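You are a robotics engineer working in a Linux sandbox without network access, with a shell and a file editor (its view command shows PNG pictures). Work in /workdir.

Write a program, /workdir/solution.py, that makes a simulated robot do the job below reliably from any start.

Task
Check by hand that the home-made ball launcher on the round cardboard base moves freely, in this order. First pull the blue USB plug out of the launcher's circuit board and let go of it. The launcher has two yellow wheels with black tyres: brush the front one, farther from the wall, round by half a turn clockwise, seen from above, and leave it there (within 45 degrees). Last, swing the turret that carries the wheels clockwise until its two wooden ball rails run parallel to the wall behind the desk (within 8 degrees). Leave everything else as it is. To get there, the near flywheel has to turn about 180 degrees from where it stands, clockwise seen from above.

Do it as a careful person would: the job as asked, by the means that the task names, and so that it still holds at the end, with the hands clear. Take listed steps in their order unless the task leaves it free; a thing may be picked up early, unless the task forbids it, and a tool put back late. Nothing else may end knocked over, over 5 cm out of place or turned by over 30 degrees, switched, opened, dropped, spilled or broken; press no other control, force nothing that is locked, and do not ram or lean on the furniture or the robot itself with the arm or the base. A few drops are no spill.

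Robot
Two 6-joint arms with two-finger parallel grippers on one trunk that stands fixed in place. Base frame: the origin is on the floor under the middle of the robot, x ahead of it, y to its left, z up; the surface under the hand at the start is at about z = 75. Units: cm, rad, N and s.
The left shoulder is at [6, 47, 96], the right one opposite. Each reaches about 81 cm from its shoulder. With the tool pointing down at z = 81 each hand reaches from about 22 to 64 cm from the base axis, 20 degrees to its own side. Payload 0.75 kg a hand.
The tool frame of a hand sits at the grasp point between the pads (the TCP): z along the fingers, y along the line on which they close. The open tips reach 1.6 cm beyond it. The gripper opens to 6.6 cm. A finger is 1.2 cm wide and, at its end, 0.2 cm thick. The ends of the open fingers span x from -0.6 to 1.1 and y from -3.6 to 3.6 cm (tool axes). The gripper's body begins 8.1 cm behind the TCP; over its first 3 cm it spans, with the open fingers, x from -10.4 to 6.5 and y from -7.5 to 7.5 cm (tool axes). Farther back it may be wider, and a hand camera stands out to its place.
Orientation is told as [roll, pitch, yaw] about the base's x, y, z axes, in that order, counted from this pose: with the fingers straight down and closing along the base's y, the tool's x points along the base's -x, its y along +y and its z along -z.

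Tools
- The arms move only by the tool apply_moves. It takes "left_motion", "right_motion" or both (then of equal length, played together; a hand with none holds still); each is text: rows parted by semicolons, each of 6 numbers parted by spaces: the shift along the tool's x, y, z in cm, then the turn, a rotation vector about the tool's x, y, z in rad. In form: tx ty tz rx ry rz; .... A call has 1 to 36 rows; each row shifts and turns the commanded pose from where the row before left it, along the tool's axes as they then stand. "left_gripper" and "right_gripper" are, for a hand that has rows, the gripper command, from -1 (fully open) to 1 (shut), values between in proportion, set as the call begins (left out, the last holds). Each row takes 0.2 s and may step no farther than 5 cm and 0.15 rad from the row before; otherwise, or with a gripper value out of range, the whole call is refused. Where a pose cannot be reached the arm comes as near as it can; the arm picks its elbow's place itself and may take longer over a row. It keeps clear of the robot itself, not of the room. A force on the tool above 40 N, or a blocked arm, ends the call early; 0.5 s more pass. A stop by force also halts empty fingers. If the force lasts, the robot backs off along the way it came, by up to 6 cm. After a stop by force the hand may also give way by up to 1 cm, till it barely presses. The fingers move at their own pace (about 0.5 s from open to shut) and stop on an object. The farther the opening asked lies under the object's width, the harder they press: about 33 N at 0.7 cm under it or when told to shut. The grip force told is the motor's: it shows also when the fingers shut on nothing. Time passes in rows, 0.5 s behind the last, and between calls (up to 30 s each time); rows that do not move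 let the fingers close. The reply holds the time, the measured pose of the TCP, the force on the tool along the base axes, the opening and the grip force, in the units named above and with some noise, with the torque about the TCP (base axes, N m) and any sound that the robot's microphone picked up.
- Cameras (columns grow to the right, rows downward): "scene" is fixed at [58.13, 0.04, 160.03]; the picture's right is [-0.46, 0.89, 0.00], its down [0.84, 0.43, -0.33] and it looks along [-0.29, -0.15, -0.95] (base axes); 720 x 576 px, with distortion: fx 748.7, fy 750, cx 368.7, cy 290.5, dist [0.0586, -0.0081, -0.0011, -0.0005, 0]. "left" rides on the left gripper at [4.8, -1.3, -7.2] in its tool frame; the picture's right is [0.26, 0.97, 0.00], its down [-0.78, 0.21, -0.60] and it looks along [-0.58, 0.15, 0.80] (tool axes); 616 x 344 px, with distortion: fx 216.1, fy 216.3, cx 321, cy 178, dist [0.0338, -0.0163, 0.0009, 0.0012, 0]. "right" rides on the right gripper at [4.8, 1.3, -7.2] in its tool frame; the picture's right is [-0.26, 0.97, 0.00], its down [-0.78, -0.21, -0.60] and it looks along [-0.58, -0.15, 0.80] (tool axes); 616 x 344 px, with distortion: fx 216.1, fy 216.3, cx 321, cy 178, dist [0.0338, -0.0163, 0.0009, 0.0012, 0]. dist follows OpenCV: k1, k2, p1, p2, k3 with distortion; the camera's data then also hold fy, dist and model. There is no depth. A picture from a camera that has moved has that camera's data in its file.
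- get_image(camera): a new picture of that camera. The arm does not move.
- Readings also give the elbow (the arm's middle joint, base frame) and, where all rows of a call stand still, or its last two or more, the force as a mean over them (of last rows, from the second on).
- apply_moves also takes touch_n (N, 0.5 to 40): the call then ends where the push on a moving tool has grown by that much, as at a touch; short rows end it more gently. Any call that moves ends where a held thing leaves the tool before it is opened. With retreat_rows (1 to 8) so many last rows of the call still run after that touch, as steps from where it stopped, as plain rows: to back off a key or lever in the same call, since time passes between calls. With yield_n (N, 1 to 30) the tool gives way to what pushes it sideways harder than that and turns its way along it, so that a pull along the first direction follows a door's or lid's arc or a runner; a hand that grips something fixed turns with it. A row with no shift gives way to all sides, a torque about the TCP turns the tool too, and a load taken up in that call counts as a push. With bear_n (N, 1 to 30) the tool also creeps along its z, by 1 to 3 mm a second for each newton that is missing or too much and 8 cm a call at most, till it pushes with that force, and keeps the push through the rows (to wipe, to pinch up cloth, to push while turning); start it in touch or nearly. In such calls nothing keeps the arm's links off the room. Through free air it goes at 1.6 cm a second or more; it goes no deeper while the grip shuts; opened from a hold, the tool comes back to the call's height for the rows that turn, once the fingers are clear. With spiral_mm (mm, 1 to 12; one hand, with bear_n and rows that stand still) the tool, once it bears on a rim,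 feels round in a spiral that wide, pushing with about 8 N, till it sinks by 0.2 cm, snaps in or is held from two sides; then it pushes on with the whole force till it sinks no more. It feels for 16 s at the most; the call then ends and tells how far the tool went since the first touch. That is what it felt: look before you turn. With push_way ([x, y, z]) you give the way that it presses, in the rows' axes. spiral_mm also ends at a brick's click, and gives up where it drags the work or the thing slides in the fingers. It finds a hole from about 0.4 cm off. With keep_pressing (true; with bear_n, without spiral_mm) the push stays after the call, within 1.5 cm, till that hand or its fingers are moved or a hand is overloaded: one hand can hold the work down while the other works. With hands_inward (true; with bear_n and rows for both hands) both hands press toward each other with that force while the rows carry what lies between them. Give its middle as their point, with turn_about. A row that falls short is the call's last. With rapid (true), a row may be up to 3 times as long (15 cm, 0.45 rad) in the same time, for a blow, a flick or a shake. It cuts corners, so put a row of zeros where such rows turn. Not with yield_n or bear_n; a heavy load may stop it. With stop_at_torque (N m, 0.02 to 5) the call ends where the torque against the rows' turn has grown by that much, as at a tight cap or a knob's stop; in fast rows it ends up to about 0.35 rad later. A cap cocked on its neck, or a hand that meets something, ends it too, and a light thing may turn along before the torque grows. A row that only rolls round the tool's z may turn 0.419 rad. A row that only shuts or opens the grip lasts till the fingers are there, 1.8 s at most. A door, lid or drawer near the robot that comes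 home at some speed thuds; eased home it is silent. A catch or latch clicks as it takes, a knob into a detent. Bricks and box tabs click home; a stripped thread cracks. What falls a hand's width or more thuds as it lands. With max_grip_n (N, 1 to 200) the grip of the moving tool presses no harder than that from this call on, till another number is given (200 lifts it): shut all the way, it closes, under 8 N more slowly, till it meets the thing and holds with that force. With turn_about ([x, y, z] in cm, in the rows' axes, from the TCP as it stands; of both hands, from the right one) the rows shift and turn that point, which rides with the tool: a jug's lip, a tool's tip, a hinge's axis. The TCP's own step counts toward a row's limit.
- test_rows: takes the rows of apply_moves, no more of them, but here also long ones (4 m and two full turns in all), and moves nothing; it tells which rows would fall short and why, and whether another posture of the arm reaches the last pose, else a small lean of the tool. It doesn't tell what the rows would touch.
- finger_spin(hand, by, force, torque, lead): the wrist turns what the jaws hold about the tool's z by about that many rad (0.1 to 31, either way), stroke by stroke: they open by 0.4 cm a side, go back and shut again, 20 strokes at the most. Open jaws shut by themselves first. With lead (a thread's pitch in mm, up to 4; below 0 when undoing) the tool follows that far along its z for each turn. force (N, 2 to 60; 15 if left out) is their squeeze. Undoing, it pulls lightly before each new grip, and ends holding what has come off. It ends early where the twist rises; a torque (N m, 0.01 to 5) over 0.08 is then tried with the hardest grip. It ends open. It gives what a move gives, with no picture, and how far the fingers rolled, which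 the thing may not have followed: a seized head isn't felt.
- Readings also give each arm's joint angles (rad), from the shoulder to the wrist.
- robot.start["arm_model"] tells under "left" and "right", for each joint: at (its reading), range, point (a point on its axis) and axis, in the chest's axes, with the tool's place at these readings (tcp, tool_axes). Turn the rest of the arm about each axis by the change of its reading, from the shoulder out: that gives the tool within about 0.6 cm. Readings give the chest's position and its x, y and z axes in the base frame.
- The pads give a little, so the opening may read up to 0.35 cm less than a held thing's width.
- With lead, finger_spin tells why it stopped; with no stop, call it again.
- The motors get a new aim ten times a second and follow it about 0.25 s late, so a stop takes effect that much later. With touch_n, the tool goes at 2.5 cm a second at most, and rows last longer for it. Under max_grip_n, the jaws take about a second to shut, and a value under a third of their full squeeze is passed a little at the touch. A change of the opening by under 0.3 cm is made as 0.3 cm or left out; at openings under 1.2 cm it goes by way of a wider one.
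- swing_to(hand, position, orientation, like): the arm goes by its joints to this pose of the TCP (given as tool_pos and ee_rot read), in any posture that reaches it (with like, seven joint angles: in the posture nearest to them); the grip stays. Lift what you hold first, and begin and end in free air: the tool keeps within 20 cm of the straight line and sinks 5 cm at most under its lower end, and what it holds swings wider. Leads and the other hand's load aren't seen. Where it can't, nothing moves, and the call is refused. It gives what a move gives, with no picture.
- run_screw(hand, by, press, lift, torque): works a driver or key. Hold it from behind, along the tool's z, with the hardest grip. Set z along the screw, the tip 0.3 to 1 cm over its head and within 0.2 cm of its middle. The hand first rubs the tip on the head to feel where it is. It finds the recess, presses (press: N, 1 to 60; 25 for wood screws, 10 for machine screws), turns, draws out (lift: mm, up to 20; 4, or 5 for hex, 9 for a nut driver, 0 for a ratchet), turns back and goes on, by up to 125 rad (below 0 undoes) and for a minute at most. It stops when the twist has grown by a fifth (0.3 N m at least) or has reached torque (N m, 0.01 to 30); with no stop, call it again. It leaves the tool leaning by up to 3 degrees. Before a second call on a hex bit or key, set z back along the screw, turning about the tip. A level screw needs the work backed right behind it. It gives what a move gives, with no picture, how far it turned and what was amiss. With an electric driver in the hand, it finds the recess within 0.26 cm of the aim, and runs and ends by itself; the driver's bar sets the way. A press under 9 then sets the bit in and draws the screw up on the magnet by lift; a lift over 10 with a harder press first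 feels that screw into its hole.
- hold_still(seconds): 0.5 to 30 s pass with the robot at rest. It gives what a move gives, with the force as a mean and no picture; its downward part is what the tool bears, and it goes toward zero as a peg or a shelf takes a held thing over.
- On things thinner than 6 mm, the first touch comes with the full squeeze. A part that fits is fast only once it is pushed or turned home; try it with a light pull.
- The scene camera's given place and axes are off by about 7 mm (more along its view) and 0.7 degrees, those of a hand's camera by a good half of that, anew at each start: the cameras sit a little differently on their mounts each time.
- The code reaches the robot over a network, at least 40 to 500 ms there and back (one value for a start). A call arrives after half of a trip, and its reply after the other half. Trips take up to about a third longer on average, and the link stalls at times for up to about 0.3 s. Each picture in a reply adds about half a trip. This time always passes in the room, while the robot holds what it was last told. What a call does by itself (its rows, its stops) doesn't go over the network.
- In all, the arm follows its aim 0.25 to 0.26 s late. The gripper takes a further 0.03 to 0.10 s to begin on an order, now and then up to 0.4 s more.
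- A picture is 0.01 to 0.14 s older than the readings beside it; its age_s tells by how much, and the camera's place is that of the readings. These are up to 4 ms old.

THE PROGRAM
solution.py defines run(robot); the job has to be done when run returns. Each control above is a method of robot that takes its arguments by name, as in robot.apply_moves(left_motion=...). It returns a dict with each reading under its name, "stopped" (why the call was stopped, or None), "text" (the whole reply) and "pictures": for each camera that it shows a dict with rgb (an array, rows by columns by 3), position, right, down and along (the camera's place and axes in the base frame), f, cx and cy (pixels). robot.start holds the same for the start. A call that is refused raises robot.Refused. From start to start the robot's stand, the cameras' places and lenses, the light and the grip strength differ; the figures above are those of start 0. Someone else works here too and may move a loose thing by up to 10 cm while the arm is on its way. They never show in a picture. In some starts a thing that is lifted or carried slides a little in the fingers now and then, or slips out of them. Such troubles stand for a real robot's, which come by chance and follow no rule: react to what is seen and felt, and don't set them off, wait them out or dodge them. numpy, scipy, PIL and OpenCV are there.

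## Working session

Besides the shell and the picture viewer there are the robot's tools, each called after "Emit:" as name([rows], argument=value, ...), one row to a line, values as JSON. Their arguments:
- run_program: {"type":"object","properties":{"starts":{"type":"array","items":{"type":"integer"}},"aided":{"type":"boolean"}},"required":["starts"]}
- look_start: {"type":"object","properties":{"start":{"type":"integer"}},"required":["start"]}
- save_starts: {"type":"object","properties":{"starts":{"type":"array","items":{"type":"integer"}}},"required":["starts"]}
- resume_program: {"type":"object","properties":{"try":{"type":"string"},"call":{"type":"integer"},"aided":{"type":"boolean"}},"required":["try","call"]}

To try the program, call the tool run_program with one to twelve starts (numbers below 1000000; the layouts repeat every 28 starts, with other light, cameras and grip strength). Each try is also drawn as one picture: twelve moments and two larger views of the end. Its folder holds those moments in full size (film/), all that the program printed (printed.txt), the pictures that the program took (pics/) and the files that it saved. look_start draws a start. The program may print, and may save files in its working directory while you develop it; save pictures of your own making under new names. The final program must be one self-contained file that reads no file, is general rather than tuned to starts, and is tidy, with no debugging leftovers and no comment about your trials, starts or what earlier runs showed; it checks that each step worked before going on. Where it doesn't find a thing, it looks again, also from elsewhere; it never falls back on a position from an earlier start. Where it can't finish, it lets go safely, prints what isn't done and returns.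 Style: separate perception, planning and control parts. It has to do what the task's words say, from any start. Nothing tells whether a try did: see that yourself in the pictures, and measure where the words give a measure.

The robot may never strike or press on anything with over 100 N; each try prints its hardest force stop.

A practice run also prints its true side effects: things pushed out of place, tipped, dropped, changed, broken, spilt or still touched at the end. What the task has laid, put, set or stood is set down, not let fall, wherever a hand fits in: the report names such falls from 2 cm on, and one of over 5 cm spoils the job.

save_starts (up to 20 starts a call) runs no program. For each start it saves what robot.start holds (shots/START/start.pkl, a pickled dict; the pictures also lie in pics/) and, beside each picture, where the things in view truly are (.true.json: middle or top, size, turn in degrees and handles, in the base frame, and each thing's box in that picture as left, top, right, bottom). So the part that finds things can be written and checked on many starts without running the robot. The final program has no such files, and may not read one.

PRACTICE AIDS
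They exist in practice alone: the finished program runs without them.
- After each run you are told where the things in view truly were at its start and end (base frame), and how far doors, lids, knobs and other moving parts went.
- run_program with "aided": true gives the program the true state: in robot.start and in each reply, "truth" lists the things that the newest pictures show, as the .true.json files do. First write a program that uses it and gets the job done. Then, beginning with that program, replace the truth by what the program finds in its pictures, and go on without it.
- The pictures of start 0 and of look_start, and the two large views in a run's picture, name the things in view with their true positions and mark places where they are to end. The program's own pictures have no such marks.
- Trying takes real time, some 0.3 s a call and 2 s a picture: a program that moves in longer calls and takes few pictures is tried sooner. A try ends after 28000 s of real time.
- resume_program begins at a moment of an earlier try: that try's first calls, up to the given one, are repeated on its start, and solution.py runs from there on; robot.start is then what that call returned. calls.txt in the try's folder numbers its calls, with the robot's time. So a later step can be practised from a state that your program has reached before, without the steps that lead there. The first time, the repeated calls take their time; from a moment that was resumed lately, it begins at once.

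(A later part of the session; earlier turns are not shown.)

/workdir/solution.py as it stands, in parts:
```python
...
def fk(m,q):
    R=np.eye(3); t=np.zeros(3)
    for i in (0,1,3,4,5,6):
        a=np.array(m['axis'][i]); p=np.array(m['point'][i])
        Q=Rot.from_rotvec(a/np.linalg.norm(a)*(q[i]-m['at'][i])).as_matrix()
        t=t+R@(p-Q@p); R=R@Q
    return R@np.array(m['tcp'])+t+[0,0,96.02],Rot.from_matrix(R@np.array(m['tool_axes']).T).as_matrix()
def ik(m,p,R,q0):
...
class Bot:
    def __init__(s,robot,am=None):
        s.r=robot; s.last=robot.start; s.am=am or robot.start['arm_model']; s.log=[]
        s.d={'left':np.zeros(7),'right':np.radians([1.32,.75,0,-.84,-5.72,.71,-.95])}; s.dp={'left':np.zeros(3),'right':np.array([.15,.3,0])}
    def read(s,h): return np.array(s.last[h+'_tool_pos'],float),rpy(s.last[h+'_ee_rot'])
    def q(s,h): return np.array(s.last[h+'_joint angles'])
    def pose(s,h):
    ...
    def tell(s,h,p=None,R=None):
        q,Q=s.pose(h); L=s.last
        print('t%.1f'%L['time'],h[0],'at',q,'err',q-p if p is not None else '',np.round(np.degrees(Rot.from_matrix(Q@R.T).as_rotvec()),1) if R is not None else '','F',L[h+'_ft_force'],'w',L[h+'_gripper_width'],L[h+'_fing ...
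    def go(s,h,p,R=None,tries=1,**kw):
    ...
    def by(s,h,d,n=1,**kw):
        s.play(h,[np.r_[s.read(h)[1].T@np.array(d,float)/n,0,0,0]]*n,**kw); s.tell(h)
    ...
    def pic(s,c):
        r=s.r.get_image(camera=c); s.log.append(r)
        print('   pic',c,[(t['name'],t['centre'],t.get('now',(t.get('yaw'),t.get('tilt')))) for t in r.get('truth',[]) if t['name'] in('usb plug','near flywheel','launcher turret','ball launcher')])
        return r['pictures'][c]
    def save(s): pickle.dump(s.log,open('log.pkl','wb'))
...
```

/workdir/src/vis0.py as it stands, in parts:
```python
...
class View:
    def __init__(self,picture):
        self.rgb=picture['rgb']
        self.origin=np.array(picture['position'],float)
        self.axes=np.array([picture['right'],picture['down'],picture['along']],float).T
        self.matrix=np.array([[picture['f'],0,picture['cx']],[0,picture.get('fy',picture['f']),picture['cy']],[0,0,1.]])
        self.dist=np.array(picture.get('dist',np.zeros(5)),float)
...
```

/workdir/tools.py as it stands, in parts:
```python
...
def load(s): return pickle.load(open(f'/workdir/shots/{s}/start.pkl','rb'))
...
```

```bash
cd /workdir && cat > src/final.py <<'E'
"""Unplug the ball launcher, brush its near flywheel round by half a turn and swing its turret.

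The launcher stands loose, so the left hand holds its cardboard base down while the right hand
pulls the plug. Everything is found from the two yellow wheel rims and the plug's blue body.
Lengths are in cm, angles in rad and forces in N.
"""
from dataclasses import dataclass, replace

import cv2
import numpy as np
from scipy.ndimage import map_coordinates
from scipy.optimize import least_squares
from scipy.spatial.transform import Rotation

DEG = np.pi / 180
UP = np.array([0.0, 0.0, 1.0])

# The launcher's shape. Heights count from the top of the near wheel. Turret axes: from the
# turret's pivot, x from the near wheel to the far one. Base axes: x along the plug, inward.
RIM_RADIUS = 2.53
SPOKES = 5
NEAR_WHEEL = np.array([-7.06, -0.47, 0.0])      # turret axes
WHEEL_TO_WHEEL = np.array([10.5, 0.0, 0.2])     # turret axes
CROSSBAR = np.array([-7.9, -9.07, -3.25])       # turret axes: free end of the rails' crossbar
PLUG = np.array([-9.3, -8.8, -14.65])           # base axes: middle of the seated plug
PLUG_TOP = 0.55                                 # over its middle
BARE_CARDBOARD = np.array([-7.6, 5.6, -15.65])  # base axes: between motor driver and pedestal
TURRET_TRAVEL = 30 * DEG

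# The gripper's shape, in tool axes.
FINGERTIP = np.array([-0.47, 0.0, 1.25])        # lowest corner of the shut, tilted fingers
FINGER_END_Z = 1.44
# Outline of the finger nearer to the camera and of the other: x of the end's upper corner,
# slope of the edge behind it, x of the lower corner, slope of the edge behind that.
FINGER_OUTLINES = ((0.89, 0.23, -0.14, -0.13), (0.88, 0.10, -0.05, -0.23))
OPEN, AJAR, SHUT = -1.0, 0.05, 1.0


class Failure(Exception):
    """A step could not be done."""


def wrap(angle, period=2 * np.pi):
    return (angle + period / 2) % period - period / 2


def turn(vector):
    return cv2.Rodrigues(np.asarray(vector, float))[0]


def turn_vector(matrix):
    return Rotation.from_matrix(matrix).as_rotvec()


def bearing(vector):
    return np.arctan2(vector[1], vector[0])


# ------------------------------------------------------------------------------------------
# Perception
# ------------------------------------------------------------------------------------------

@dataclass
class View:
    """A picture with its lens and the pose of its camera."""
    rgb: np.ndarray
    lens: np.ndarray
    distortion: np.ndarray
    origin: np.ndarray
    axes: np.ndarray

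    @classmethod
    def of(cls, picture):
        lens = np.array([[picture["f"], 0, picture["cx"]],
                         [0, picture.get("fy", picture["f"]), picture["cy"]], [0, 0, 1.0]])
        return cls(np.asarray(picture["rgb"]), lens, np.array(picture.get("dist", [0] * 5), float),
                   np.array(picture["position"], float),
                   np.array([picture["right"], picture["down"], picture["along"]], float).T)

    def moved(self, position, rotation):
        return replace(self, origin=position + rotation @ self.origin, axes=rotation @ self.axes)

    def rays(self, pixels):
        pixels = np.asarray(pixels, float).reshape(-1, 1, 2)
        flat = cv2.undistortPoints(pixels, self.lens, self.distortion)[:, 0]
        return np.c_[flat, np.ones(len(flat))] @ self.axes.T

    def on_level(self, pixels, height):
        rays = self.rays(pixels)
        return self.origin + rays * (height - self.origin[2]) / np.minimum(rays[:, 2:], -1e-3)

    def project(self, points):
        local = (np.asarray(points, float) - self.origin) @ self.axes
        x, y = np.moveaxis(local[..., :2] / np.maximum(local[..., 2:], 1e-3), -1, 0)
        k1, k2, p1, p2, k3 = self.distortion
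        r2 = np.minimum(x * x + y * y, 3.5)
        gain = 1 + r2 * (k1 + r2 * (k2 + r2 * k3))
        bent = np.stack([x * gain + 2 * p1 * x * y + p2 * (r2 + 2 * x * x),
                         y * gain + 2 * p2 * x * y + p1 * (r2 + 2 * y * y)], -1)
        return bent * np.diag(self.lens)[:2] + self.lens[:2, 2]

    def sample(self, layer, points, outside=np.nan):
        pixels = self.project(points)
        return map_coordinates(layer, [pixels[..., 1], pixels[..., 0]], order=1, cval=outside)

    def channels(self):
        return np.moveaxis(cv2.GaussianBlur(self.rgb.astype(np.float32), (0, 0), 0.7), -1, 0)


@dataclass
class Rim:
    """A yellow wheel rim: its centre in space and the pixels of its outer edge."""
    centre: np.ndarray
    edge: np.ndarray


def yellow_layers(view):
    """How strongly yellow each pixel is, and whether it has the wheels' colour."""
    red, green, blue = view.channels()
    strength = np.minimum(red, green) - blue
    mask = (strength > 0.42 * np.maximum(red, green) + 6) & (green > 0.62 * red) & (green < 1.15 * red)
    return strength, mask.astype(np.float32)


def rings(centre, radii, count=72):
    angles = np.arange(count) * 2 * np.pi / count
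    return centre + np.multiply.outer(radii, np.c_[np.cos(angles), np.sin(angles), 0 * angles])


def outer_circle(points):
    """The circle through three of these points that most of the others lie on."""
    a, b, c = points[np.random.default_rng(0).integers(len(points), size=(3, 300))]
    sides = np.stack([b - a, c - a], 1)
    sums = np.stack([(b * b - a * a).sum(1), (c * c - a * a).sum(1)], 1) / 2
    centres = (np.linalg.pinv(sides) @ sums[..., None])[..., 0]
    radii = np.linalg.norm(a - centres, axis=1) + 1e-9
    off = np.linalg.norm(points - centres[:, None], axis=2) / radii[:, None] - 1
    votes = (abs(off) < 0.05).sum(1) - 0.3 * (off > 0.1).sum(1)
    best = np.argmax(votes * (radii < 0.8 * np.ptp(points, axis=0).max()))
    return centres[best], radii[best]


def trace_rim(view, strength, mask, centre):
    """Follow the edge between rim and tyre round a rough centre; the size gives the range."""
    for _ in range(2):
        spokes = rings(centre, np.linspace(0.75, 1.25, 51) * RIM_RADIUS).swapaxes(0, 1)
        edge = []
        for points, level, yellow in zip(spokes, view.sample(strength, spokes), view.sample(mask, spokes)):
            inside = np.flatnonzero(yellow > 0.5)
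            if len(inside) < 3 or inside[-1] > 46 or np.isnan(level).any():
                continue
            first = max(inside[-1] - 18, 0)
            peak = first + level[first:inside[-1] + 1].argmax()
            half = (level[peak] + level[peak:].min()) / 2
            past = peak + np.argmax(level[peak:] < half)
            if past > peak:
                share = (level[past - 1] - half) / (level[past - 1] - level[past])
                edge.append(points[past - 1] + share * (points[past] - points[past - 1]))
        if len(edge) < 25:
            return None
        edge = np.array(edge)
        fit = least_squares(lambda c: np.linalg.norm(edge[:, :2] - c[:2], axis=1) - c[2],
                            [*centre[:2], RIM_RADIUS], loss="cauchy", f_scale=0.05)
        edge = edge[abs(fit.fun) < 0.17]
        centre = view.origin + (np.r_[fit.x[:2], centre[2]] - view.origin) * RIM_RADIUS / fit.x[2]
    return Rim(centre, view.project(edge)) if len(edge) >= 30 else None


def find_rims(view):
    """All level yellow rims with a dark tyre round them."""
    strength, mask = yellow_layers(view)
    grey = view.rgb.mean(2)
    blobs = cv2.morphologyEx(mask.astype(np.uint8), cv2.MORPH_CLOSE, np.ones((3, 3), np.uint8))
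    rims = []
    for outline in cv2.findContours(blobs, cv2.RETR_EXTERNAL, cv2.CHAIN_APPROX_NONE)[0]:
        if cv2.contourArea(cv2.convexHull(outline)) < 250:
            continue
        rays = view.rays(outline)
        if (rays[:, 2] > -0.15 * np.linalg.norm(rays, axis=1)).any():
            continue
        middle, radius = outer_circle(rays[:, :2] / -rays[:, 2:])
        rim = trace_rim(view, strength, mask, view.origin + np.r_[middle, -1] * RIM_RADIUS / radius)
        if rim is None:
            continue
        face = rings(rim.centre, [0.3, 0.8, 2.35])
        tyre = np.nanmedian(view.sample(grey, rings(rim.centre, [2.9])))
        if (tyre < 0.75 * np.nanpercentile(view.sample(grey, face), 70)
                and np.nanmean(view.sample(mask, face)) > 0.4):
            rims.append(rim)
    return rims


def find_wheels(view, expected=None):
    """The near and the far wheel, or None for either. Seen alone, a wheel counts as the near one
    only where that is expected."""
    rims = sorted(find_rims(view), key=lambda rim: rim.centre[0])
    for index, near in enumerate(rims):
        for far in rims[index + 1:]:
            apart = far.centre - near.centre
            if abs(np.hypot(*apart[:2]) - WHEEL_TO_WHEEL[0]) < 2.5 and abs(apart[2]) < 4:
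                return near, far
    close = [rim for rim in rims if expected is not None and np.hypot(*(rim.centre - expected)[:2]) < 5]
    return (close[0] if close else None), None


def wheel_line(view, near, far):
    """The bearing from the near wheel to the far one."""
    centre = view.on_level(view.project(far.centre), near.centre[2] + WHEEL_TO_WHEEL[2])[0]
    return bearing(centre - near.centre)


def spoke_phase(view, centre):
    """The bearing of the wheel's spokes, known up to their spacing; None if they don't show."""
    yellow = view.sample(yellow_layers(view)[0], rings(centre - 0.2 * UP, [1.3, 1.5, 1.7, 1.9], 120), 0.0)
    waves = np.fft.rfft(yellow.mean(0))
    if abs(waves[SPOKES]) < 0.4 * np.linalg.norm(waves[1:]):
        return None
    return -np.angle(waves[SPOKES]) / SPOKES


def find_plug(view, guess, heading, reach):
    """The middle of the plug within reach of a guess and at its height, or None."""
    cell = 0.05
    red, green, blue = view.channels()
    blueness = np.clip(((blue - np.maximum(red, green)) / (blue + 15) - 0.08) / 0.15, 0, 1)
    along, across = np.meshgrid(np.arange(-2.2, 2.61, cell), np.arange(-1.3, 1.31, cell), indexing="ij")
    body = (along > -1.0) & (along < 1.4) & (abs(across) < 0.65)
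    sleeve = (along <= -1.0) & (abs(across) < 0.35)
    around = ~body & (along > -1.0) | (abs(across) > 0.7)
    template = (body + 0.5 * sleeve - 0.6 * around) / body.sum()
    x, y = np.meshgrid(np.arange(-2.2 - reach, 2.61 + reach, cell),
                       np.arange(-1.3 - reach, 1.31 + reach, cell), indexing="ij")
    axes = turn(heading * UP)
    patch = view.sample(blueness, guess + np.stack([x, y, 0 * x + PLUG_TOP], -1) @ axes.T, 0.0)
    match = cv2.matchTemplate(patch.astype(np.float32), template.astype(np.float32), cv2.TM_CCORR)
    match = cv2.GaussianBlur(match, (0, 0), 2)
    best = np.unravel_index(match.argmax(), match.shape)
    if match[best] < 0.25:
        return None
    return guess + axes @ np.r_[np.array(best) * cell - reach, 0]


def wall_normal(views, wheel):
    """The bearing square to the wall, from the long level edges behind the launcher, or None."""
    bearings, weights = [], []
    for view in views:
        grey = cv2.cvtColor(view.rgb, cv2.COLOR_RGB2GRAY)
        lines = cv2.createLineSegmentDetector().detect(grey)[0]
        for ends in [] if lines is None else lines.reshape(-1, 2, 2):
            length = np.linalg.norm(ends[1] - ends[0])
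            rays = view.rays(ends)
            if length < 30 or (rays[:, 2] > -0.3 * np.linalg.norm(rays, axis=1)).any():
                continue
            a, b = view.on_level(ends, wheel[2] + BARE_CARDBOARD[2])
            normal = wrap(bearing(b - a) - np.pi / 2, np.pi)
            if min(a[0], b[0]) > wheel[0] + 20 and abs(normal) < 30 * DEG:
                bearings.append(normal)
                weights.append(length)
    bearings, weights = np.array(bearings), np.array(weights)
    if not len(bearings):
        return None
    agree = abs(bearings[:, None] - bearings) < 1.5 * DEG
    best = agree[np.argmax(agree @ weights)]
    return np.average(bearings[best], weights=weights[best]) if weights[best].sum() > 200 else None


def finger_edges(half_opening, camera_side):
    """Points along the three edges that outline each open finger, in tool axes."""
    steps = np.linspace(0.15, 1, 24)[:, None]
    edges = []
    for side, (upper_x, upper_slope, lower_x, lower_slope) in zip((camera_side, -camera_side), FINGER_OUTLINES):
        upper = np.array([upper_x, half_opening, FINGER_END_Z])
        lower = np.array([lower_x, half_opening + 0.03, FINGER_END_Z])
        edges += [points * [1, side, 1] for points in (
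            upper + steps * 2.2 * np.array([upper_slope, 0.35, -1]),
            lower + steps * 4.5 * np.array([lower_slope, 0, -1]),
            upper + (steps - 0.075) * (lower - upper))]
    return np.array(edges)


def camera_mount_shift(views, half_opening):
    """How far a hand camera sits from its stated place, from the outline of the open fingers.
    The views are in tool axes."""
    edges = finger_edges(half_opening, np.sign(views[0].origin[1]))
    slopes = []
    for view in views:
        image = cv2.GaussianBlur(np.log(view.rgb.astype(np.float32) + 20), (0, 0), 1.0)
        slopes.append([cv2.Sobel(image, cv2.CV_32F, *order) / 8 for order in ((1, 0), (0, 1))])
    best = np.zeros(3)
    for step, counts in ((0.15, (7, 7, 14)), (0.05, (3, 3, 4)), (0.015, (3, 3, 3))):
        grid = np.stack(np.meshgrid(*[np.arange(-n, n + 1) * step for n in counts]), -1).reshape(-1, 3)
        shifts = best + grid @ views[0].axes.T
        pixels = views[0].project(edges - shifts[:, None, None]).astype(np.float32)
        way = pixels[:, :, -1:] - pixels[:, :, :1]
        way /= np.linalg.norm(way, axis=-1, keepdims=True)
        score = 0
        for pair in slopes:
            du, dv = [cv2.remap(slope, pixels.reshape(len(shifts), -1, 2), None, cv2.INTER_LINEAR)
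                      .reshape(*pixels.shape[:-1], 3) for slope in pair]
            across = ((du * way[..., 1:] - dv * way[..., :1]) ** 2).sum(-1)
            along = ((du * way[..., :1] + dv * way[..., 1:]) ** 2).sum(-1)
            score = score + ((across - along) / (across + along + 0.04 ** 2)).mean(2) @ ([1, 1, 0.3] * 2)
        best = shifts[np.argmax(score)]
    return best


def fit_joint_offsets(arm, shots, expected):
    """The joint offsets under which all shots show the wheels level and in one place.
    Gives the offsets, the near wheel and the wheel line, or None if the shots don't agree."""
    offsets, centre, line = arm.offsets, expected, None
    for _ in range(2):
        seen = []
        for shot in shots:
            view = arm.view(shot, offsets)
            near, far = find_wheels(view, centre)
            if near:
                seen.append((shot, near, far))
                centre = near.centre
                line = wheel_line(view, near, far) if far else line
        if len(seen) < 3:
            return None

        def misfit(x):
            errors = [x[:6] / JOINT_OFFSET_SPREAD, x[9:10], x[10:] / 0.12]
            for (shot, *rims), slack in zip(seen, x[10:].reshape(-1, 3)):
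                view = arm.view(shot, x[:6])
                for rim, place in zip(rims, (0, turn(x[9] * UP) @ WHEEL_TO_WHEEL)):
                    if rim:
                        middle = x[6:9] + slack + place
                        radii = np.linalg.norm(view.on_level(rim.edge, middle[2]) - middle, axis=1)
                        errors.append(np.arcsinh((radii - RIM_RADIUS) / 0.08) * 0.7)
            return np.concatenate(errors)

        x = least_squares(misfit, np.r_[offsets, centre, line or 0, np.zeros(3 * len(seen))],
                          x_scale="jac", max_nfev=40).x
        offsets, centre, line = x[:6], x[6:9], None if line is None else x[9]
    return (offsets, centre, line) if abs(x[10:]).max() < 0.4 else None


# ------------------------------------------------------------------------------------------
# Planning
# ------------------------------------------------------------------------------------------

def attitude(tilt, yaw=0.0, spin=np.pi):
    """Tool axes with the fingers tilted forward from straight down; the usual spin puts the
    camera on top."""
    return turn(yaw * UP) @ turn([0, -tilt, 0]) @ np.diag([-1.0, 1.0, -1.0]) @ turn(spin * UP)


@dataclass
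class Turret:
    """Where the near wheel's top is, and the bearing from it to the far wheel."""
    wheel: np.ndarray
    line: float

    @property
    def pivot(self):
        return self.wheel - turn(self.line * UP) @ NEAR_WHEEL

    def swung(self, angle):
        return Turret(self.pivot + turn((self.line + angle) * UP) @ NEAR_WHEEL, self.line + angle)

    def on_base(self, point, heading):
        return self.pivot + turn(heading * UP) @ point

    def heading_of_base(self, seated_plug):
        return wrap(bearing(seated_plug - self.pivot) - bearing(PLUG))


def turning_over(start, side):
    """From fingers down to camera on top, drawn back from the desk."""
    place = np.array([min(start[0], 29.0), side * 20.0, 103.0])
    return [(np.r_[place[:2], start[2]], attitude(0, 0, 0)), (place, attitude(30 * DEG, 0, 0)),
            (place, attitude(50 * DEG, 0, side * np.pi / 2)), (place, attitude(62 * DEG, -side * 15 * DEG))]


def parking(wheel, side):
    return wheel + [-17, side * 18, 8], attitude(62 * DEG, -side * 15 * DEG)


def survey_poses(wheel, side):
    """Views of the wheels from the side, from high up and from close by."""
    return [(wheel + [x, side * y, z], attitude(tilt * DEG, -side * yaw * DEG))
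            for x, y, z, tilt, yaw in ((-11, 9, 7, 72, 10), (-7, 4, 15, 55, 15), (-10, 1, 7, 60, 5), (-4, 3, 5, 58, 15))]


def wheel_view_pose(wheel):
    return wheel + [-4, -3, 7], attitude(60 * DEG, 15 * DEG)


def plug_pose(plug, heading, back=0.0, up=0.0):
    """The right hand round the plug's body, or back from there and above it."""
    return plug + turn(heading * UP) @ [-0.8 - back, 0, 0.35 + up], attitude(58 * DEG, heading)


def tip_pose(point, axes):
    return point - axes @ FINGERTIP, axes


def hold_pose(spot, heading, back=0.0, up=0.0):
    """The left fingertips on the cardboard, or back from there and above it."""
    yaw = heading - 8 * DEG
    return tip_pose(spot + turn(yaw * UP) @ [-back, 0, up], attitude(60 * DEG, yaw))


def stroke_poses(turret, angle, up=0.0):
    """The right fingertips on a clockwise arc over the wheel's face. It lies where the push
    points at the turret's pivot, so that the turret stays."""
    middle = bearing(turret.wheel - turret.pivot) + np.pi / 2
    return [tip_pose(turret.wheel + [2.35 * np.cos(a), 2.35 * np.sin(a), up], attitude(50 * DEG, 15 * DEG))
            for a in middle + np.linspace(angle / 2, -angle / 2, 7)]


def crossbar_pose(turret, up=0.0):
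    """The right hand round the free end of the crossbar, or above it."""
    axes = turn(turret.line * UP)
    return turret.pivot + axes @ (CROSSBAR + [-0.3 * up, 0, 0.3 + up]), attitude(48 * DEG, turret.line)


# ------------------------------------------------------------------------------------------
# Control
# ------------------------------------------------------------------------------------------

JOINTS = [0, 1, 3, 4, 5, 6]
JOINT_OFFSET_SPREAD = np.array([1.2, 1.2, 1.2, 3, 3, 3]) * DEG
FRICTION_LEAD = np.array([0.003, 0.020, 0.008, 0.003, 0.004, 0.004])
JOINT_STIFFNESS = np.array([450.0, 220.0, 265.0, 80.0, 300.0, 40.0])    # N m / rad


class Arm:
    """One arm with its camera. Poses are corrected for the joint offsets, and each soft joint
    is aimed ahead of its goal by as much as its friction was last seen to hold it back."""

    def __init__(self, robot, name):
        self.robot, self.name, self.side = robot, name, 1 if name == "left" else -1
        self.reply = robot.start
        self.model = {key: np.array(robot.start["arm_model"][name][key], float)
                      for key in ("at", "range", "point", "axis", "tcp", "tool_axes")}
        self.offsets, self.mount_shift = np.zeros(6), np.zeros(3)
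        self.aim = self.joints
        self.leads = np.array([-FRICTION_LEAD, FRICTION_LEAD])
        self.sounds = ""

    def read(self, what):
        return self.reply[f"{self.name}_{what}"]

    @property
    def joints(self):
        return np.array(self.read("joint angles"))[JOINTS]

    @property
    def pose(self):
        return self.forward(self.joints + self.offsets)

    def forward(self, joints):
        model, rotation = self.model, np.eye(3)
        position = np.array(self.robot.start["chest position"], float)
        for index, angle in zip(JOINTS, joints):
            axis, point = model["axis"][index], model["point"][index]
            step = turn(axis / np.linalg.norm(axis) * (angle - model["at"][index]))
            position, rotation = position + rotation @ (point - step @ point), rotation @ step
        return position + rotation @ model["tcp"], rotation @ model["tool_axes"].T

    def inverse(self, position, rotation, near):
        def miss(joints):
            place, axes = self.forward(joints + self.offsets)
            return np.r_[place - position, 14 * (axes - rotation).ravel()]

        low, high = self.model["range"][JOINTS].T + [[0.04], [-0.04]]
        return least_squares(miss, np.clip(near, low + 1e-3, high - 1e-3), bounds=(low, high),
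                             method="dogbox", xtol=1e-5).x

    def shoot(self):
        """A picture in tool axes, with the joint angles at which it was taken."""
        view = View.of(self.robot.get_image(camera=self.name)["pictures"][self.name])
        axes = Rotation.from_euler("xyz", self.read("ee_rot")).as_matrix() @ np.diag([-1.0, 1.0, -1.0])
        return view.moved(-axes.T @ self.read("tool_pos"), axes.T), self.joints

    def view(self, shot, offsets=None):
        view, joints = shot
        position, rotation = self.forward(joints + (self.offsets if offsets is None else offsets))
        return view.moved(position + rotation @ self.mount_shift, rotation)

    def look(self):
        return self.view(self.shoot())

    def play(self, aims, grip=None, **options):
        """Run through these joint aims, one row each where the robot allows that."""
        rows, ends = [], []
        for start, end in zip([self.aim] + aims, aims):
            (a, axes_a), (b, axes_b) = self.forward(start), self.forward(end)
            spin = turn_vector(axes_a.T @ axes_b)
            count = 1 + int(max(np.linalg.norm(b - a) / 4.5, np.linalg.norm(spin) / 0.14))
            for k in range(count):
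                rows.append(np.r_[(axes_a @ turn(spin * k / count)).T @ (b - a), spin] / count)
                ends.append(start + (end - start) * (k + 1) / count)
        if grip is not None:
            options[f"{self.name}_gripper"] = grip
        for first in range(0, len(rows), 36):
            motion = ";".join(" ".join(f"{value:.5f}" for value in row) for row in rows[first:first + 36])
            self.reply = self.robot.apply_moves(**{f"{self.name}_motion": motion}, **options)
            self.sounds += str(self.reply.get("heard") or "")
            if self.reply["stopped"]:
                self.aim = self.joints
                return False
            self.aim = ends[first:first + 36][-1]
        return True

    def joint_path(self, poses, step):
        path, (position, rotation) = [self.joints], self.pose
        for index, (goal, axes) in enumerate(poses, 1):
            spin = turn_vector(rotation.T @ axes)
            count = 1 + int(max(np.linalg.norm(goal - position) / step, np.linalg.norm(spin) / 0.12))
            shares = np.arange(1, count + 1) / count
            if index == len(poses) and step > 1:
                shares = np.r_[shares[:-1], 1 - np.array([0.45, 0.15, 0]) / count]
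            for share in shares:
                path.append(self.inverse(position + share * (goal - position),
                                         rotation @ turn(share * spin), path[-1]))
            position, rotation = goal, axes
        return np.array(path)

    def move(self, *poses, step=3.0, grip=None, load=None):
        """Go through these poses by steps of this length. With a load (N, downward) the hand
        is in touch with something. Tells whether it ran to the end."""
        path = self.joint_path(poses, step)
        push = np.zeros(6) if load is None else self.push(load)
        lead, aims = np.clip(self.aim - path[0], *self.leads), []
        for start, end in zip(path, path[1:]):
            wanted = np.where(end - start > 2e-4, self.leads[1], np.where(end - start < -2e-4, self.leads[0], lead))
            if abs(start + wanted + push - (aims[-1] if aims else self.aim)).max() > 0.01:
                aims.append(start + wanted + push)
            aims.append(end + wanted + push)
            lead = wanted
        done = self.play(aims, grip)
        if done and load is None:
            self.learn_leads(path)
        return done

    def learn_leads(self, path):
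        lead = self.aim - self.joints
        for joint, way in enumerate((path[-1] > path[-2]).astype(int)):
            moved = (self.joints - path[0])[joint] * (2 * way - 1) > 0.004
            change = lead[joint] - self.leads[way, joint]
            if moved or change * (2 * way - 1) > 0:
                self.leads[way, joint] += change
                self.leads[1 - way, joint] += change / 2
        self.leads = np.sort(self.leads, axis=0)

    def go(self, pose, within=0.3, **options):
        """Go to a pose in free air and close in on it."""
        for _ in range(3):
            if not self.move(pose, **options):
                raise Failure(f"the {self.name} hand was stopped on its way")
            miss = np.linalg.norm(self.pose[0] - pose[0])
            if miss < within:
                return
        if miss > within + 0.7:
            raise Failure(f"the {self.name} hand does not get to where it is needed")

    def push(self, force):
        """The change of the joint aims that presses straight down with this force."""
        joints = self.joints
        height = self.forward(joints)[0][2]
        levers = np.array([self.forward(joints + nudge)[0][2] - height for nudge in np.eye(6) * 1e-4]) / 1e-2
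        return -force * levers / JOINT_STIFFNESS

    def lean(self, change, rows=4):
        return self.play([self.aim + change * min(k / rows, 1) for k in range(1, rows + 3)])

    def grip(self, command, **options):
        self.play([self.aim] * 4, command, **options)
        return self.read("gripper_width")
E
cat > src/dev.py <<'E'


class Tap:
    """Dev only: records replies."""
    def __init__(s,robot): s._r=robot; s.start=robot.start; s.Refused=robot.Refused; s.log=[robot.start]
    def __getattr__(s,n):
        def call(**kw):
            r=getattr(s._r,n)(**kw); s.log.append(dict(r,args=kw,notes=[])); return r
        return call
def note(*a):
    TAP.log[-1].setdefault('notes',[]).append(a)
    print(*[np.round(x,2) if isinstance(x,(float,np.ndarray)) else x for x in a])
def truths():
    for r in TAP.log[::-1]:
        if r.get('pictures'): return {t['name']:t for t in r.get('truth',[])}
_run=run
def run(robot):
    import pickle
    global TAP
    TAP=Tap(robot); np.set_printoptions(precision=2,suppress=True,linewidth=170)
    try: _run(TAP)
    finally: pickle.dump(TAP.log,open('log.pkl','wb'))
E
cat > src/exp1.py <<'E'


def run(robot):
    import time
    L,R=Arm(robot,'left'),Arm(robot,'right')
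    v=View.of(robot.start['pictures']['scene']); wheel=sorted(find_rims(v),key=lambda r:r.centre[0])[0].centre
    note('scene',wheel)
    for a in(L,R): a.move(*turning_over(a.pose[0],a.side),grip=OPEN); note(a.name,a.pose[0],a.leads*1e3)
    for a in(L,R):
        shots=[]
        for p in survey_poses(wheel,a.side):
            a.move(p); shots.append(a.shoot()); note('survey',a.name,a.pose[0]-p[0])
        t=time.time()
        a.mount_shift=camera_mount_shift([s[0] for s in shots],a.read('gripper_width')/2); t1=time.time()
        f=fit_joint_offsets(a,shots,wheel); note('fit',a.name,a.mount_shift,f[0]/DEG,f[1],f[2] and f[2]/DEG,t1-t,time.time()-t1)
        a.offsets=f[0]
        if a is L:
            spot=f[1]+[6.5,2.8,0]+BARE_CARDBOARD
            a.move(parking(f[1],1),grip=SHUT); a.move(hold_pose(spot,0,13,9))
            for bu in((6,4.5),(2,2)):
                p=hold_pose(spot,0,*bu); a.go(p); a.look(); note('hold',a.pose[0],a.pose[0]-p[0])
            a.move(hold_pose(spot,0,13,9),parking(f[1],1))
        else:
            T=Turret(f[1],f[2]); w=wall_normal([a.view(s) for s in shots],f[1]); note('wall',w and w/DEG)
            g=T.on_base(PLUG,T.line-15*DEG); a.move((f[1]+[-12,-6,4],attitude(58*DEG)),grip=AJAR)
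            for bu in((6.5,7),(3.5,4),(.3,2)):
                p=plug_pose(g,0,*bu); a.go(p,.15); g=find_plug(a.look(),g,0,3); note('plug',g,g-T.wheel,a.pose[0]-p[0])
            a.move(plug_pose(g,0,6.5,7),parking(f[1],-1))
E
cat src/final.py src/exp1.py src/dev.py > solution.py; python -c "
import pickle;s=pickle.load(open('shots/0/start.pkl','rb'));print([k for k in s]);print(s['arm_model']['right'].keys())"
```

```text
['stopped', 'text', 'time', 'left_tool_pos', 'left_ee_rot', 'left_ft_force', 'left_wrist_torque', 'left_gripper_width', 'left_finger_force', 'left_joint angles', 'left_elbow', 'right_tool_pos', 'right_ee_rot', 'right_ft_force', 'right_wrist_torque', 'right_gripper_width', 'right_finger_force', 'right_joint angles', 'right_elbow', 'chest position', 'chest axes', 'pictures', 'arm_model']
dict_keys(['at', 'range', 'point', 'axis', 'slides', 'tcp', 'tool_axes'])
```

Emit:
run_program(starts=[0,2], aided=true)

```text
start 0: the program crashed; ended at 65 s after 35 calls; force stops 0; side effects: none; picture: runs/015_start0/film.png
truly, at the start (base frame, cm): usb plug middle [45.3, -5.9, 76.7], turned -90.0 degrees; near flywheel middle [48.1, 0.1, 90.0], turned to -0.0 degrees (shut 0.0, open 360.0); launcher turret middle [49.3, 12.1, 97.4], turned to 20.0 degrees (shut 0.0, open 30.0); jumper wire middle [46.5, -5.7, 83.3]; jumper wire middle [47.0, -6.9, 83.2]; jumper wire middle [47.9, -0.2, 81.0]; jumper wire middle [37.3, 7.7, 74.6]; jumper wire middle [42.9, 6.5, 76.6]; hot glue stick middle [51.8, -23.9, 76.3], turned -16.0 degrees; hot glue stick middle [52.1, -22.7, 76.3], turned -16.0 degrees; jumper wire middle [37.0, 8.6, 74.1]; hot glue stick middle [52.4, -21.5, 76.3], turned -16.0 degrees; far flywheel middle [58.0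, 3.6, 90.2], turned to -0.0 degrees (shut 0.0, open 360.0); jumper wire middle [42.5, 10.1, 75.9]; jumper wire middle [49.6, -16.1, 76.2]; jumper wire middle [45.2, -14.2, 75.5]
truly, at the end (base frame, cm): usb plug middle [45.3, -5.9, 76.7], turned -90.0 degrees; near flywheel middle [48.1, 0.1, 90.0], turned to -0.0 degrees (shut 0.0, open 360.0); launcher turret middle [49.3, 12.1, 97.4], turned to 20.0 degrees (shut 0.0, open 30.0); jumper wire middle [44.2, -5.0, 77.6]; jumper wire middle [43.4, -4.9, 76.3]; jumper wire middle [43.6, -1.9, 75.8]; jumper wire middle [46.5, -5.7, 83.3]; jumper wire middle [47.0, -6.9, 83.2]; jumper wire middle [47.9, -0.2, 81.0]; jumper wire middle [45.2, -14.2, 75.5]; sensor lead middle [52.9, -8.6, 77.9]; sensor lead middle [53.2, -8.6, 78.0]; sensor lead middle [53.4, -8.6, 78.0]; sensor lead middle [53.6, -8.6, 78.0]; jumper wire middle [49.6, -16.1, 76.2]; jumper wire middle [42.9, 6.5, 76.6]
truly, parts that move: near flywheel turns from 0 (shut) to 360 (open) degrees: -0 at the start, -0 to -0 on the way, -0 at the end; launcher turret turns from 0 (shut) to 30 (open) degrees: 20 at the start, 20 to 20 on the way, 20 at the end; far flywheel turns from 0 (shut) to 360 (open) degrees: -0 at the start, -0 to -0 on the way, -0 at the end
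scene [47.76  0.74 90.87]
left [ 28.45  20.19 103.43] [[ -4.19  -4.91  -9.85   1.96  -6.94 -12.33]
 [  2.4   27.55   4.31   5.48   2.53  -0.17]]
right [ 29.04 -20.12 103.21] [[ -5.25 -17.06  -8.3    3.45 -13.68  -4.72]
 [  1.87  21.47   7.4    6.23  -0.84   3.64]]
survey left [ 0.08  0.09 -0.46]
survey left [ 0.   -0.08 -0.19]
survey left [ 0.15  0.21 -0.29]
survey left [ 0.   -0.16 -0.74]
fit left [-0.11 -0.02  0.11] [ 0.01  1.09  0.25 -2.01 -0.59  2.65] [48.56  0.98 89.94] 21.03 0.39 0.54
hold [40.68 10.23 79.78] [-0.   -0.1  -0.05]
hold [44.57  9.64 77.34] [-0.08 -0.13  0.02]
survey right [ 0.18 -0.09 -0.42]
survey right [-0.25  0.16 -0.27]
survey right [ 0.21 -0.05 -0.25]
survey right [ 0.13 -0.08 -0.62]
fit right [-0.17 -0.06  0.69] [-0.01  0.09  0.88 -5.76  0.92  0.16] [48.91 -2.09 90.83] 18.08 0.35 0.7
wall -1.63
plug [45.71 -7.84 76.18] [ -3.2   -5.75 -14.65] [-0.02 -0.01 -0.08]
plug [45.71 -7.89 76.18] [ -3.2   -5.8  -14.65] [ 0.01  0.09 -0.04]
Traceback (most recent call last):
  File "solution.py", line 622, in run
    try: _run(TAP)
         ~~~~^^^^^
  File "solution.py", line 600, in run
    p=plug_pose(g,0,*bu); a.go(p,.15); g=find_plug(a.look(),g,0,3); note('plug',g,g-T.wheel,a.pose[0]-p[0])
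                                                                                  ~^~~~~~~~
TypeError: unsupported operand type(s) for -: 'NoneType' and 'float'

start 2: the program crashed; ended at 77 s after 38 calls; force stops 0; side effects: none; picture: runs/015_start2/film.png
truly, at the start (base frame, cm): usb plug middle [50.3, -0.9, 76.7], turned -90.0 degrees; near flywheel middle [53.1, 5.1, 90.0], turned to -0.0 degrees (shut 0.0, open 360.0); launcher turret middle [54.3, 17.1, 97.4], turned to 20.0 degrees (shut 0.0, open 30.0); jumper wire middle [42.3, 12.7, 74.6]; jumper wire middle [42.0, 13.6, 74.1]; jumper wire middle [47.9, 11.5, 76.6]; jumper wire middle [52.0, -1.9, 83.2]; jumper wire middle [51.5, -0.7, 83.3]; jumper wire middle [47.5, 15.1, 75.9]; jumper wire middle [52.9, 4.8, 81.0]; jumper wire middle [46.8, 17.7, 75.2]; jumper wire middle [50.2, -9.2, 75.5]; jumper wire middle [48.6, 3.1, 75.8]; jumper wire middle [49.2, 0.0, 77.6]; jumper wire middle [48.4, 0.1, 76.3]; far flywheel middle [63.0, 8.6, 90.2], turned to -0.0 degrees (shut 0.0, open 360.0)
truly, at the end (base frame, cm): usb plug middle [50.3, -0.9, 76.7], turned -90.0 degrees; near flywheel middle [53.1, 5.1, 90.0], turned to -0.0 degrees (shut 0.0, open 360.0); launcher turret middle [54.3, 17.1, 97.4], turned to 20.0 degrees (shut 0.0, open 30.0); jumper wire middle [49.2, 0.0, 77.6]; jumper wire middle [48.4, 0.1, 76.3]; jumper wire middle [48.6, 3.1, 75.8]; jumper wire middle [51.5, -0.7, 83.3]; jumper wire middle [52.0, -1.9, 83.2]; jumper wire middle [52.9, 4.8, 81.0]; jumper wire middle [50.2, -9.2, 75.5]; sensor lead middle [57.9, -3.6, 77.9]; sensor lead middle [58.2, -3.6, 78.0]; sensor lead middle [58.4, -3.6, 78.0]; sensor lead middle [58.6, -3.6, 78.0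]; jumper wire middle [54.6, -11.1, 76.2]; jumper wire middle [47.9, 11.5, 76.6]
truly, parts that move: near flywheel turns from 0 (shut) to 360 (open) degrees: -0 at the start, -0 to -0 on the way, -0 at the end; launcher turret turns from 0 (shut) to 30 (open) degrees: 20 at the start, 20 to 20 on the way, 20 at the end; far flywheel turns from 0 (shut) to 360 (open) degrees: -0 at the start, -0 to -0 on the way, -0 at the end
scene [54.55  4.26 90.06]
left [ 28.97  20.08 103.38] [[ -6.31 -10.85  -8.32   2.76 -10.32  -8.  ]
 [  1.34  24.57   7.35   5.88   0.84   2.  ]]
right [ 28.97 -20.19 103.44] [[ -4.28  -6.04  -7.97  -5.72 -10.21   3.1 ]
 [  2.36  26.98   8.07   1.64   0.9    7.55]]
survey left [ 0.11  0.28 -0.66]
survey left [-0.04 -0.01 -0.19]
survey left [ 0.1  -0.18 -0.02]
survey left [-0.06 -0.27  0.27]
fit left [-0.62  0.18 -0.19] [0.01 1.04 0.15 0.76 1.19 0.22] [52.46  4.88 90.09] 19.91 0.42 0.58
hold [44.72 14.2  79.87] [ 0.14 -0.03 -0.1 ]
hold [48.43 13.54 77.33] [-0.11 -0.13 -0.14]
survey right [ 0.07  0.04 -0.77]
survey right [ 0.04 -0.1  -0.34]
survey right [0.09 0.03 0.03]
survey right [-0.03  0.1  -1.42]
fit right [ 0.46 -0.05 -0.19] [-0.01  0.55  0.51  0.3   1.69 -0.74] [52.07  5.13 90.25] 19.92 0.32 0.53
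wall 1.1
plug [48.79 -0.89 75.6 ] [ -3.28  -6.02 -14.65] [0.04 0.22 0.16]
plug [48.89 -0.84 75.6 ] [ -3.18  -5.97 -14.65] [-0.01 -0.05  0.08]
Traceback (most recent call last):
  File "solution.py", line 622, in run
    try: _run(TAP)
         ~~~~^^^^^
  File "solution.py", line 600, in run
    p=plug_pose(g,0,*bu); a.go(p,.15); g=find_plug(a.look(),g,0,3); note('plug',g,g-T.wheel,a.pose[0]-p[0])
                                                                                  ~^~~~~~~~
TypeError: unsupported operand type(s) for -: 'NoneType' and 'float'
```

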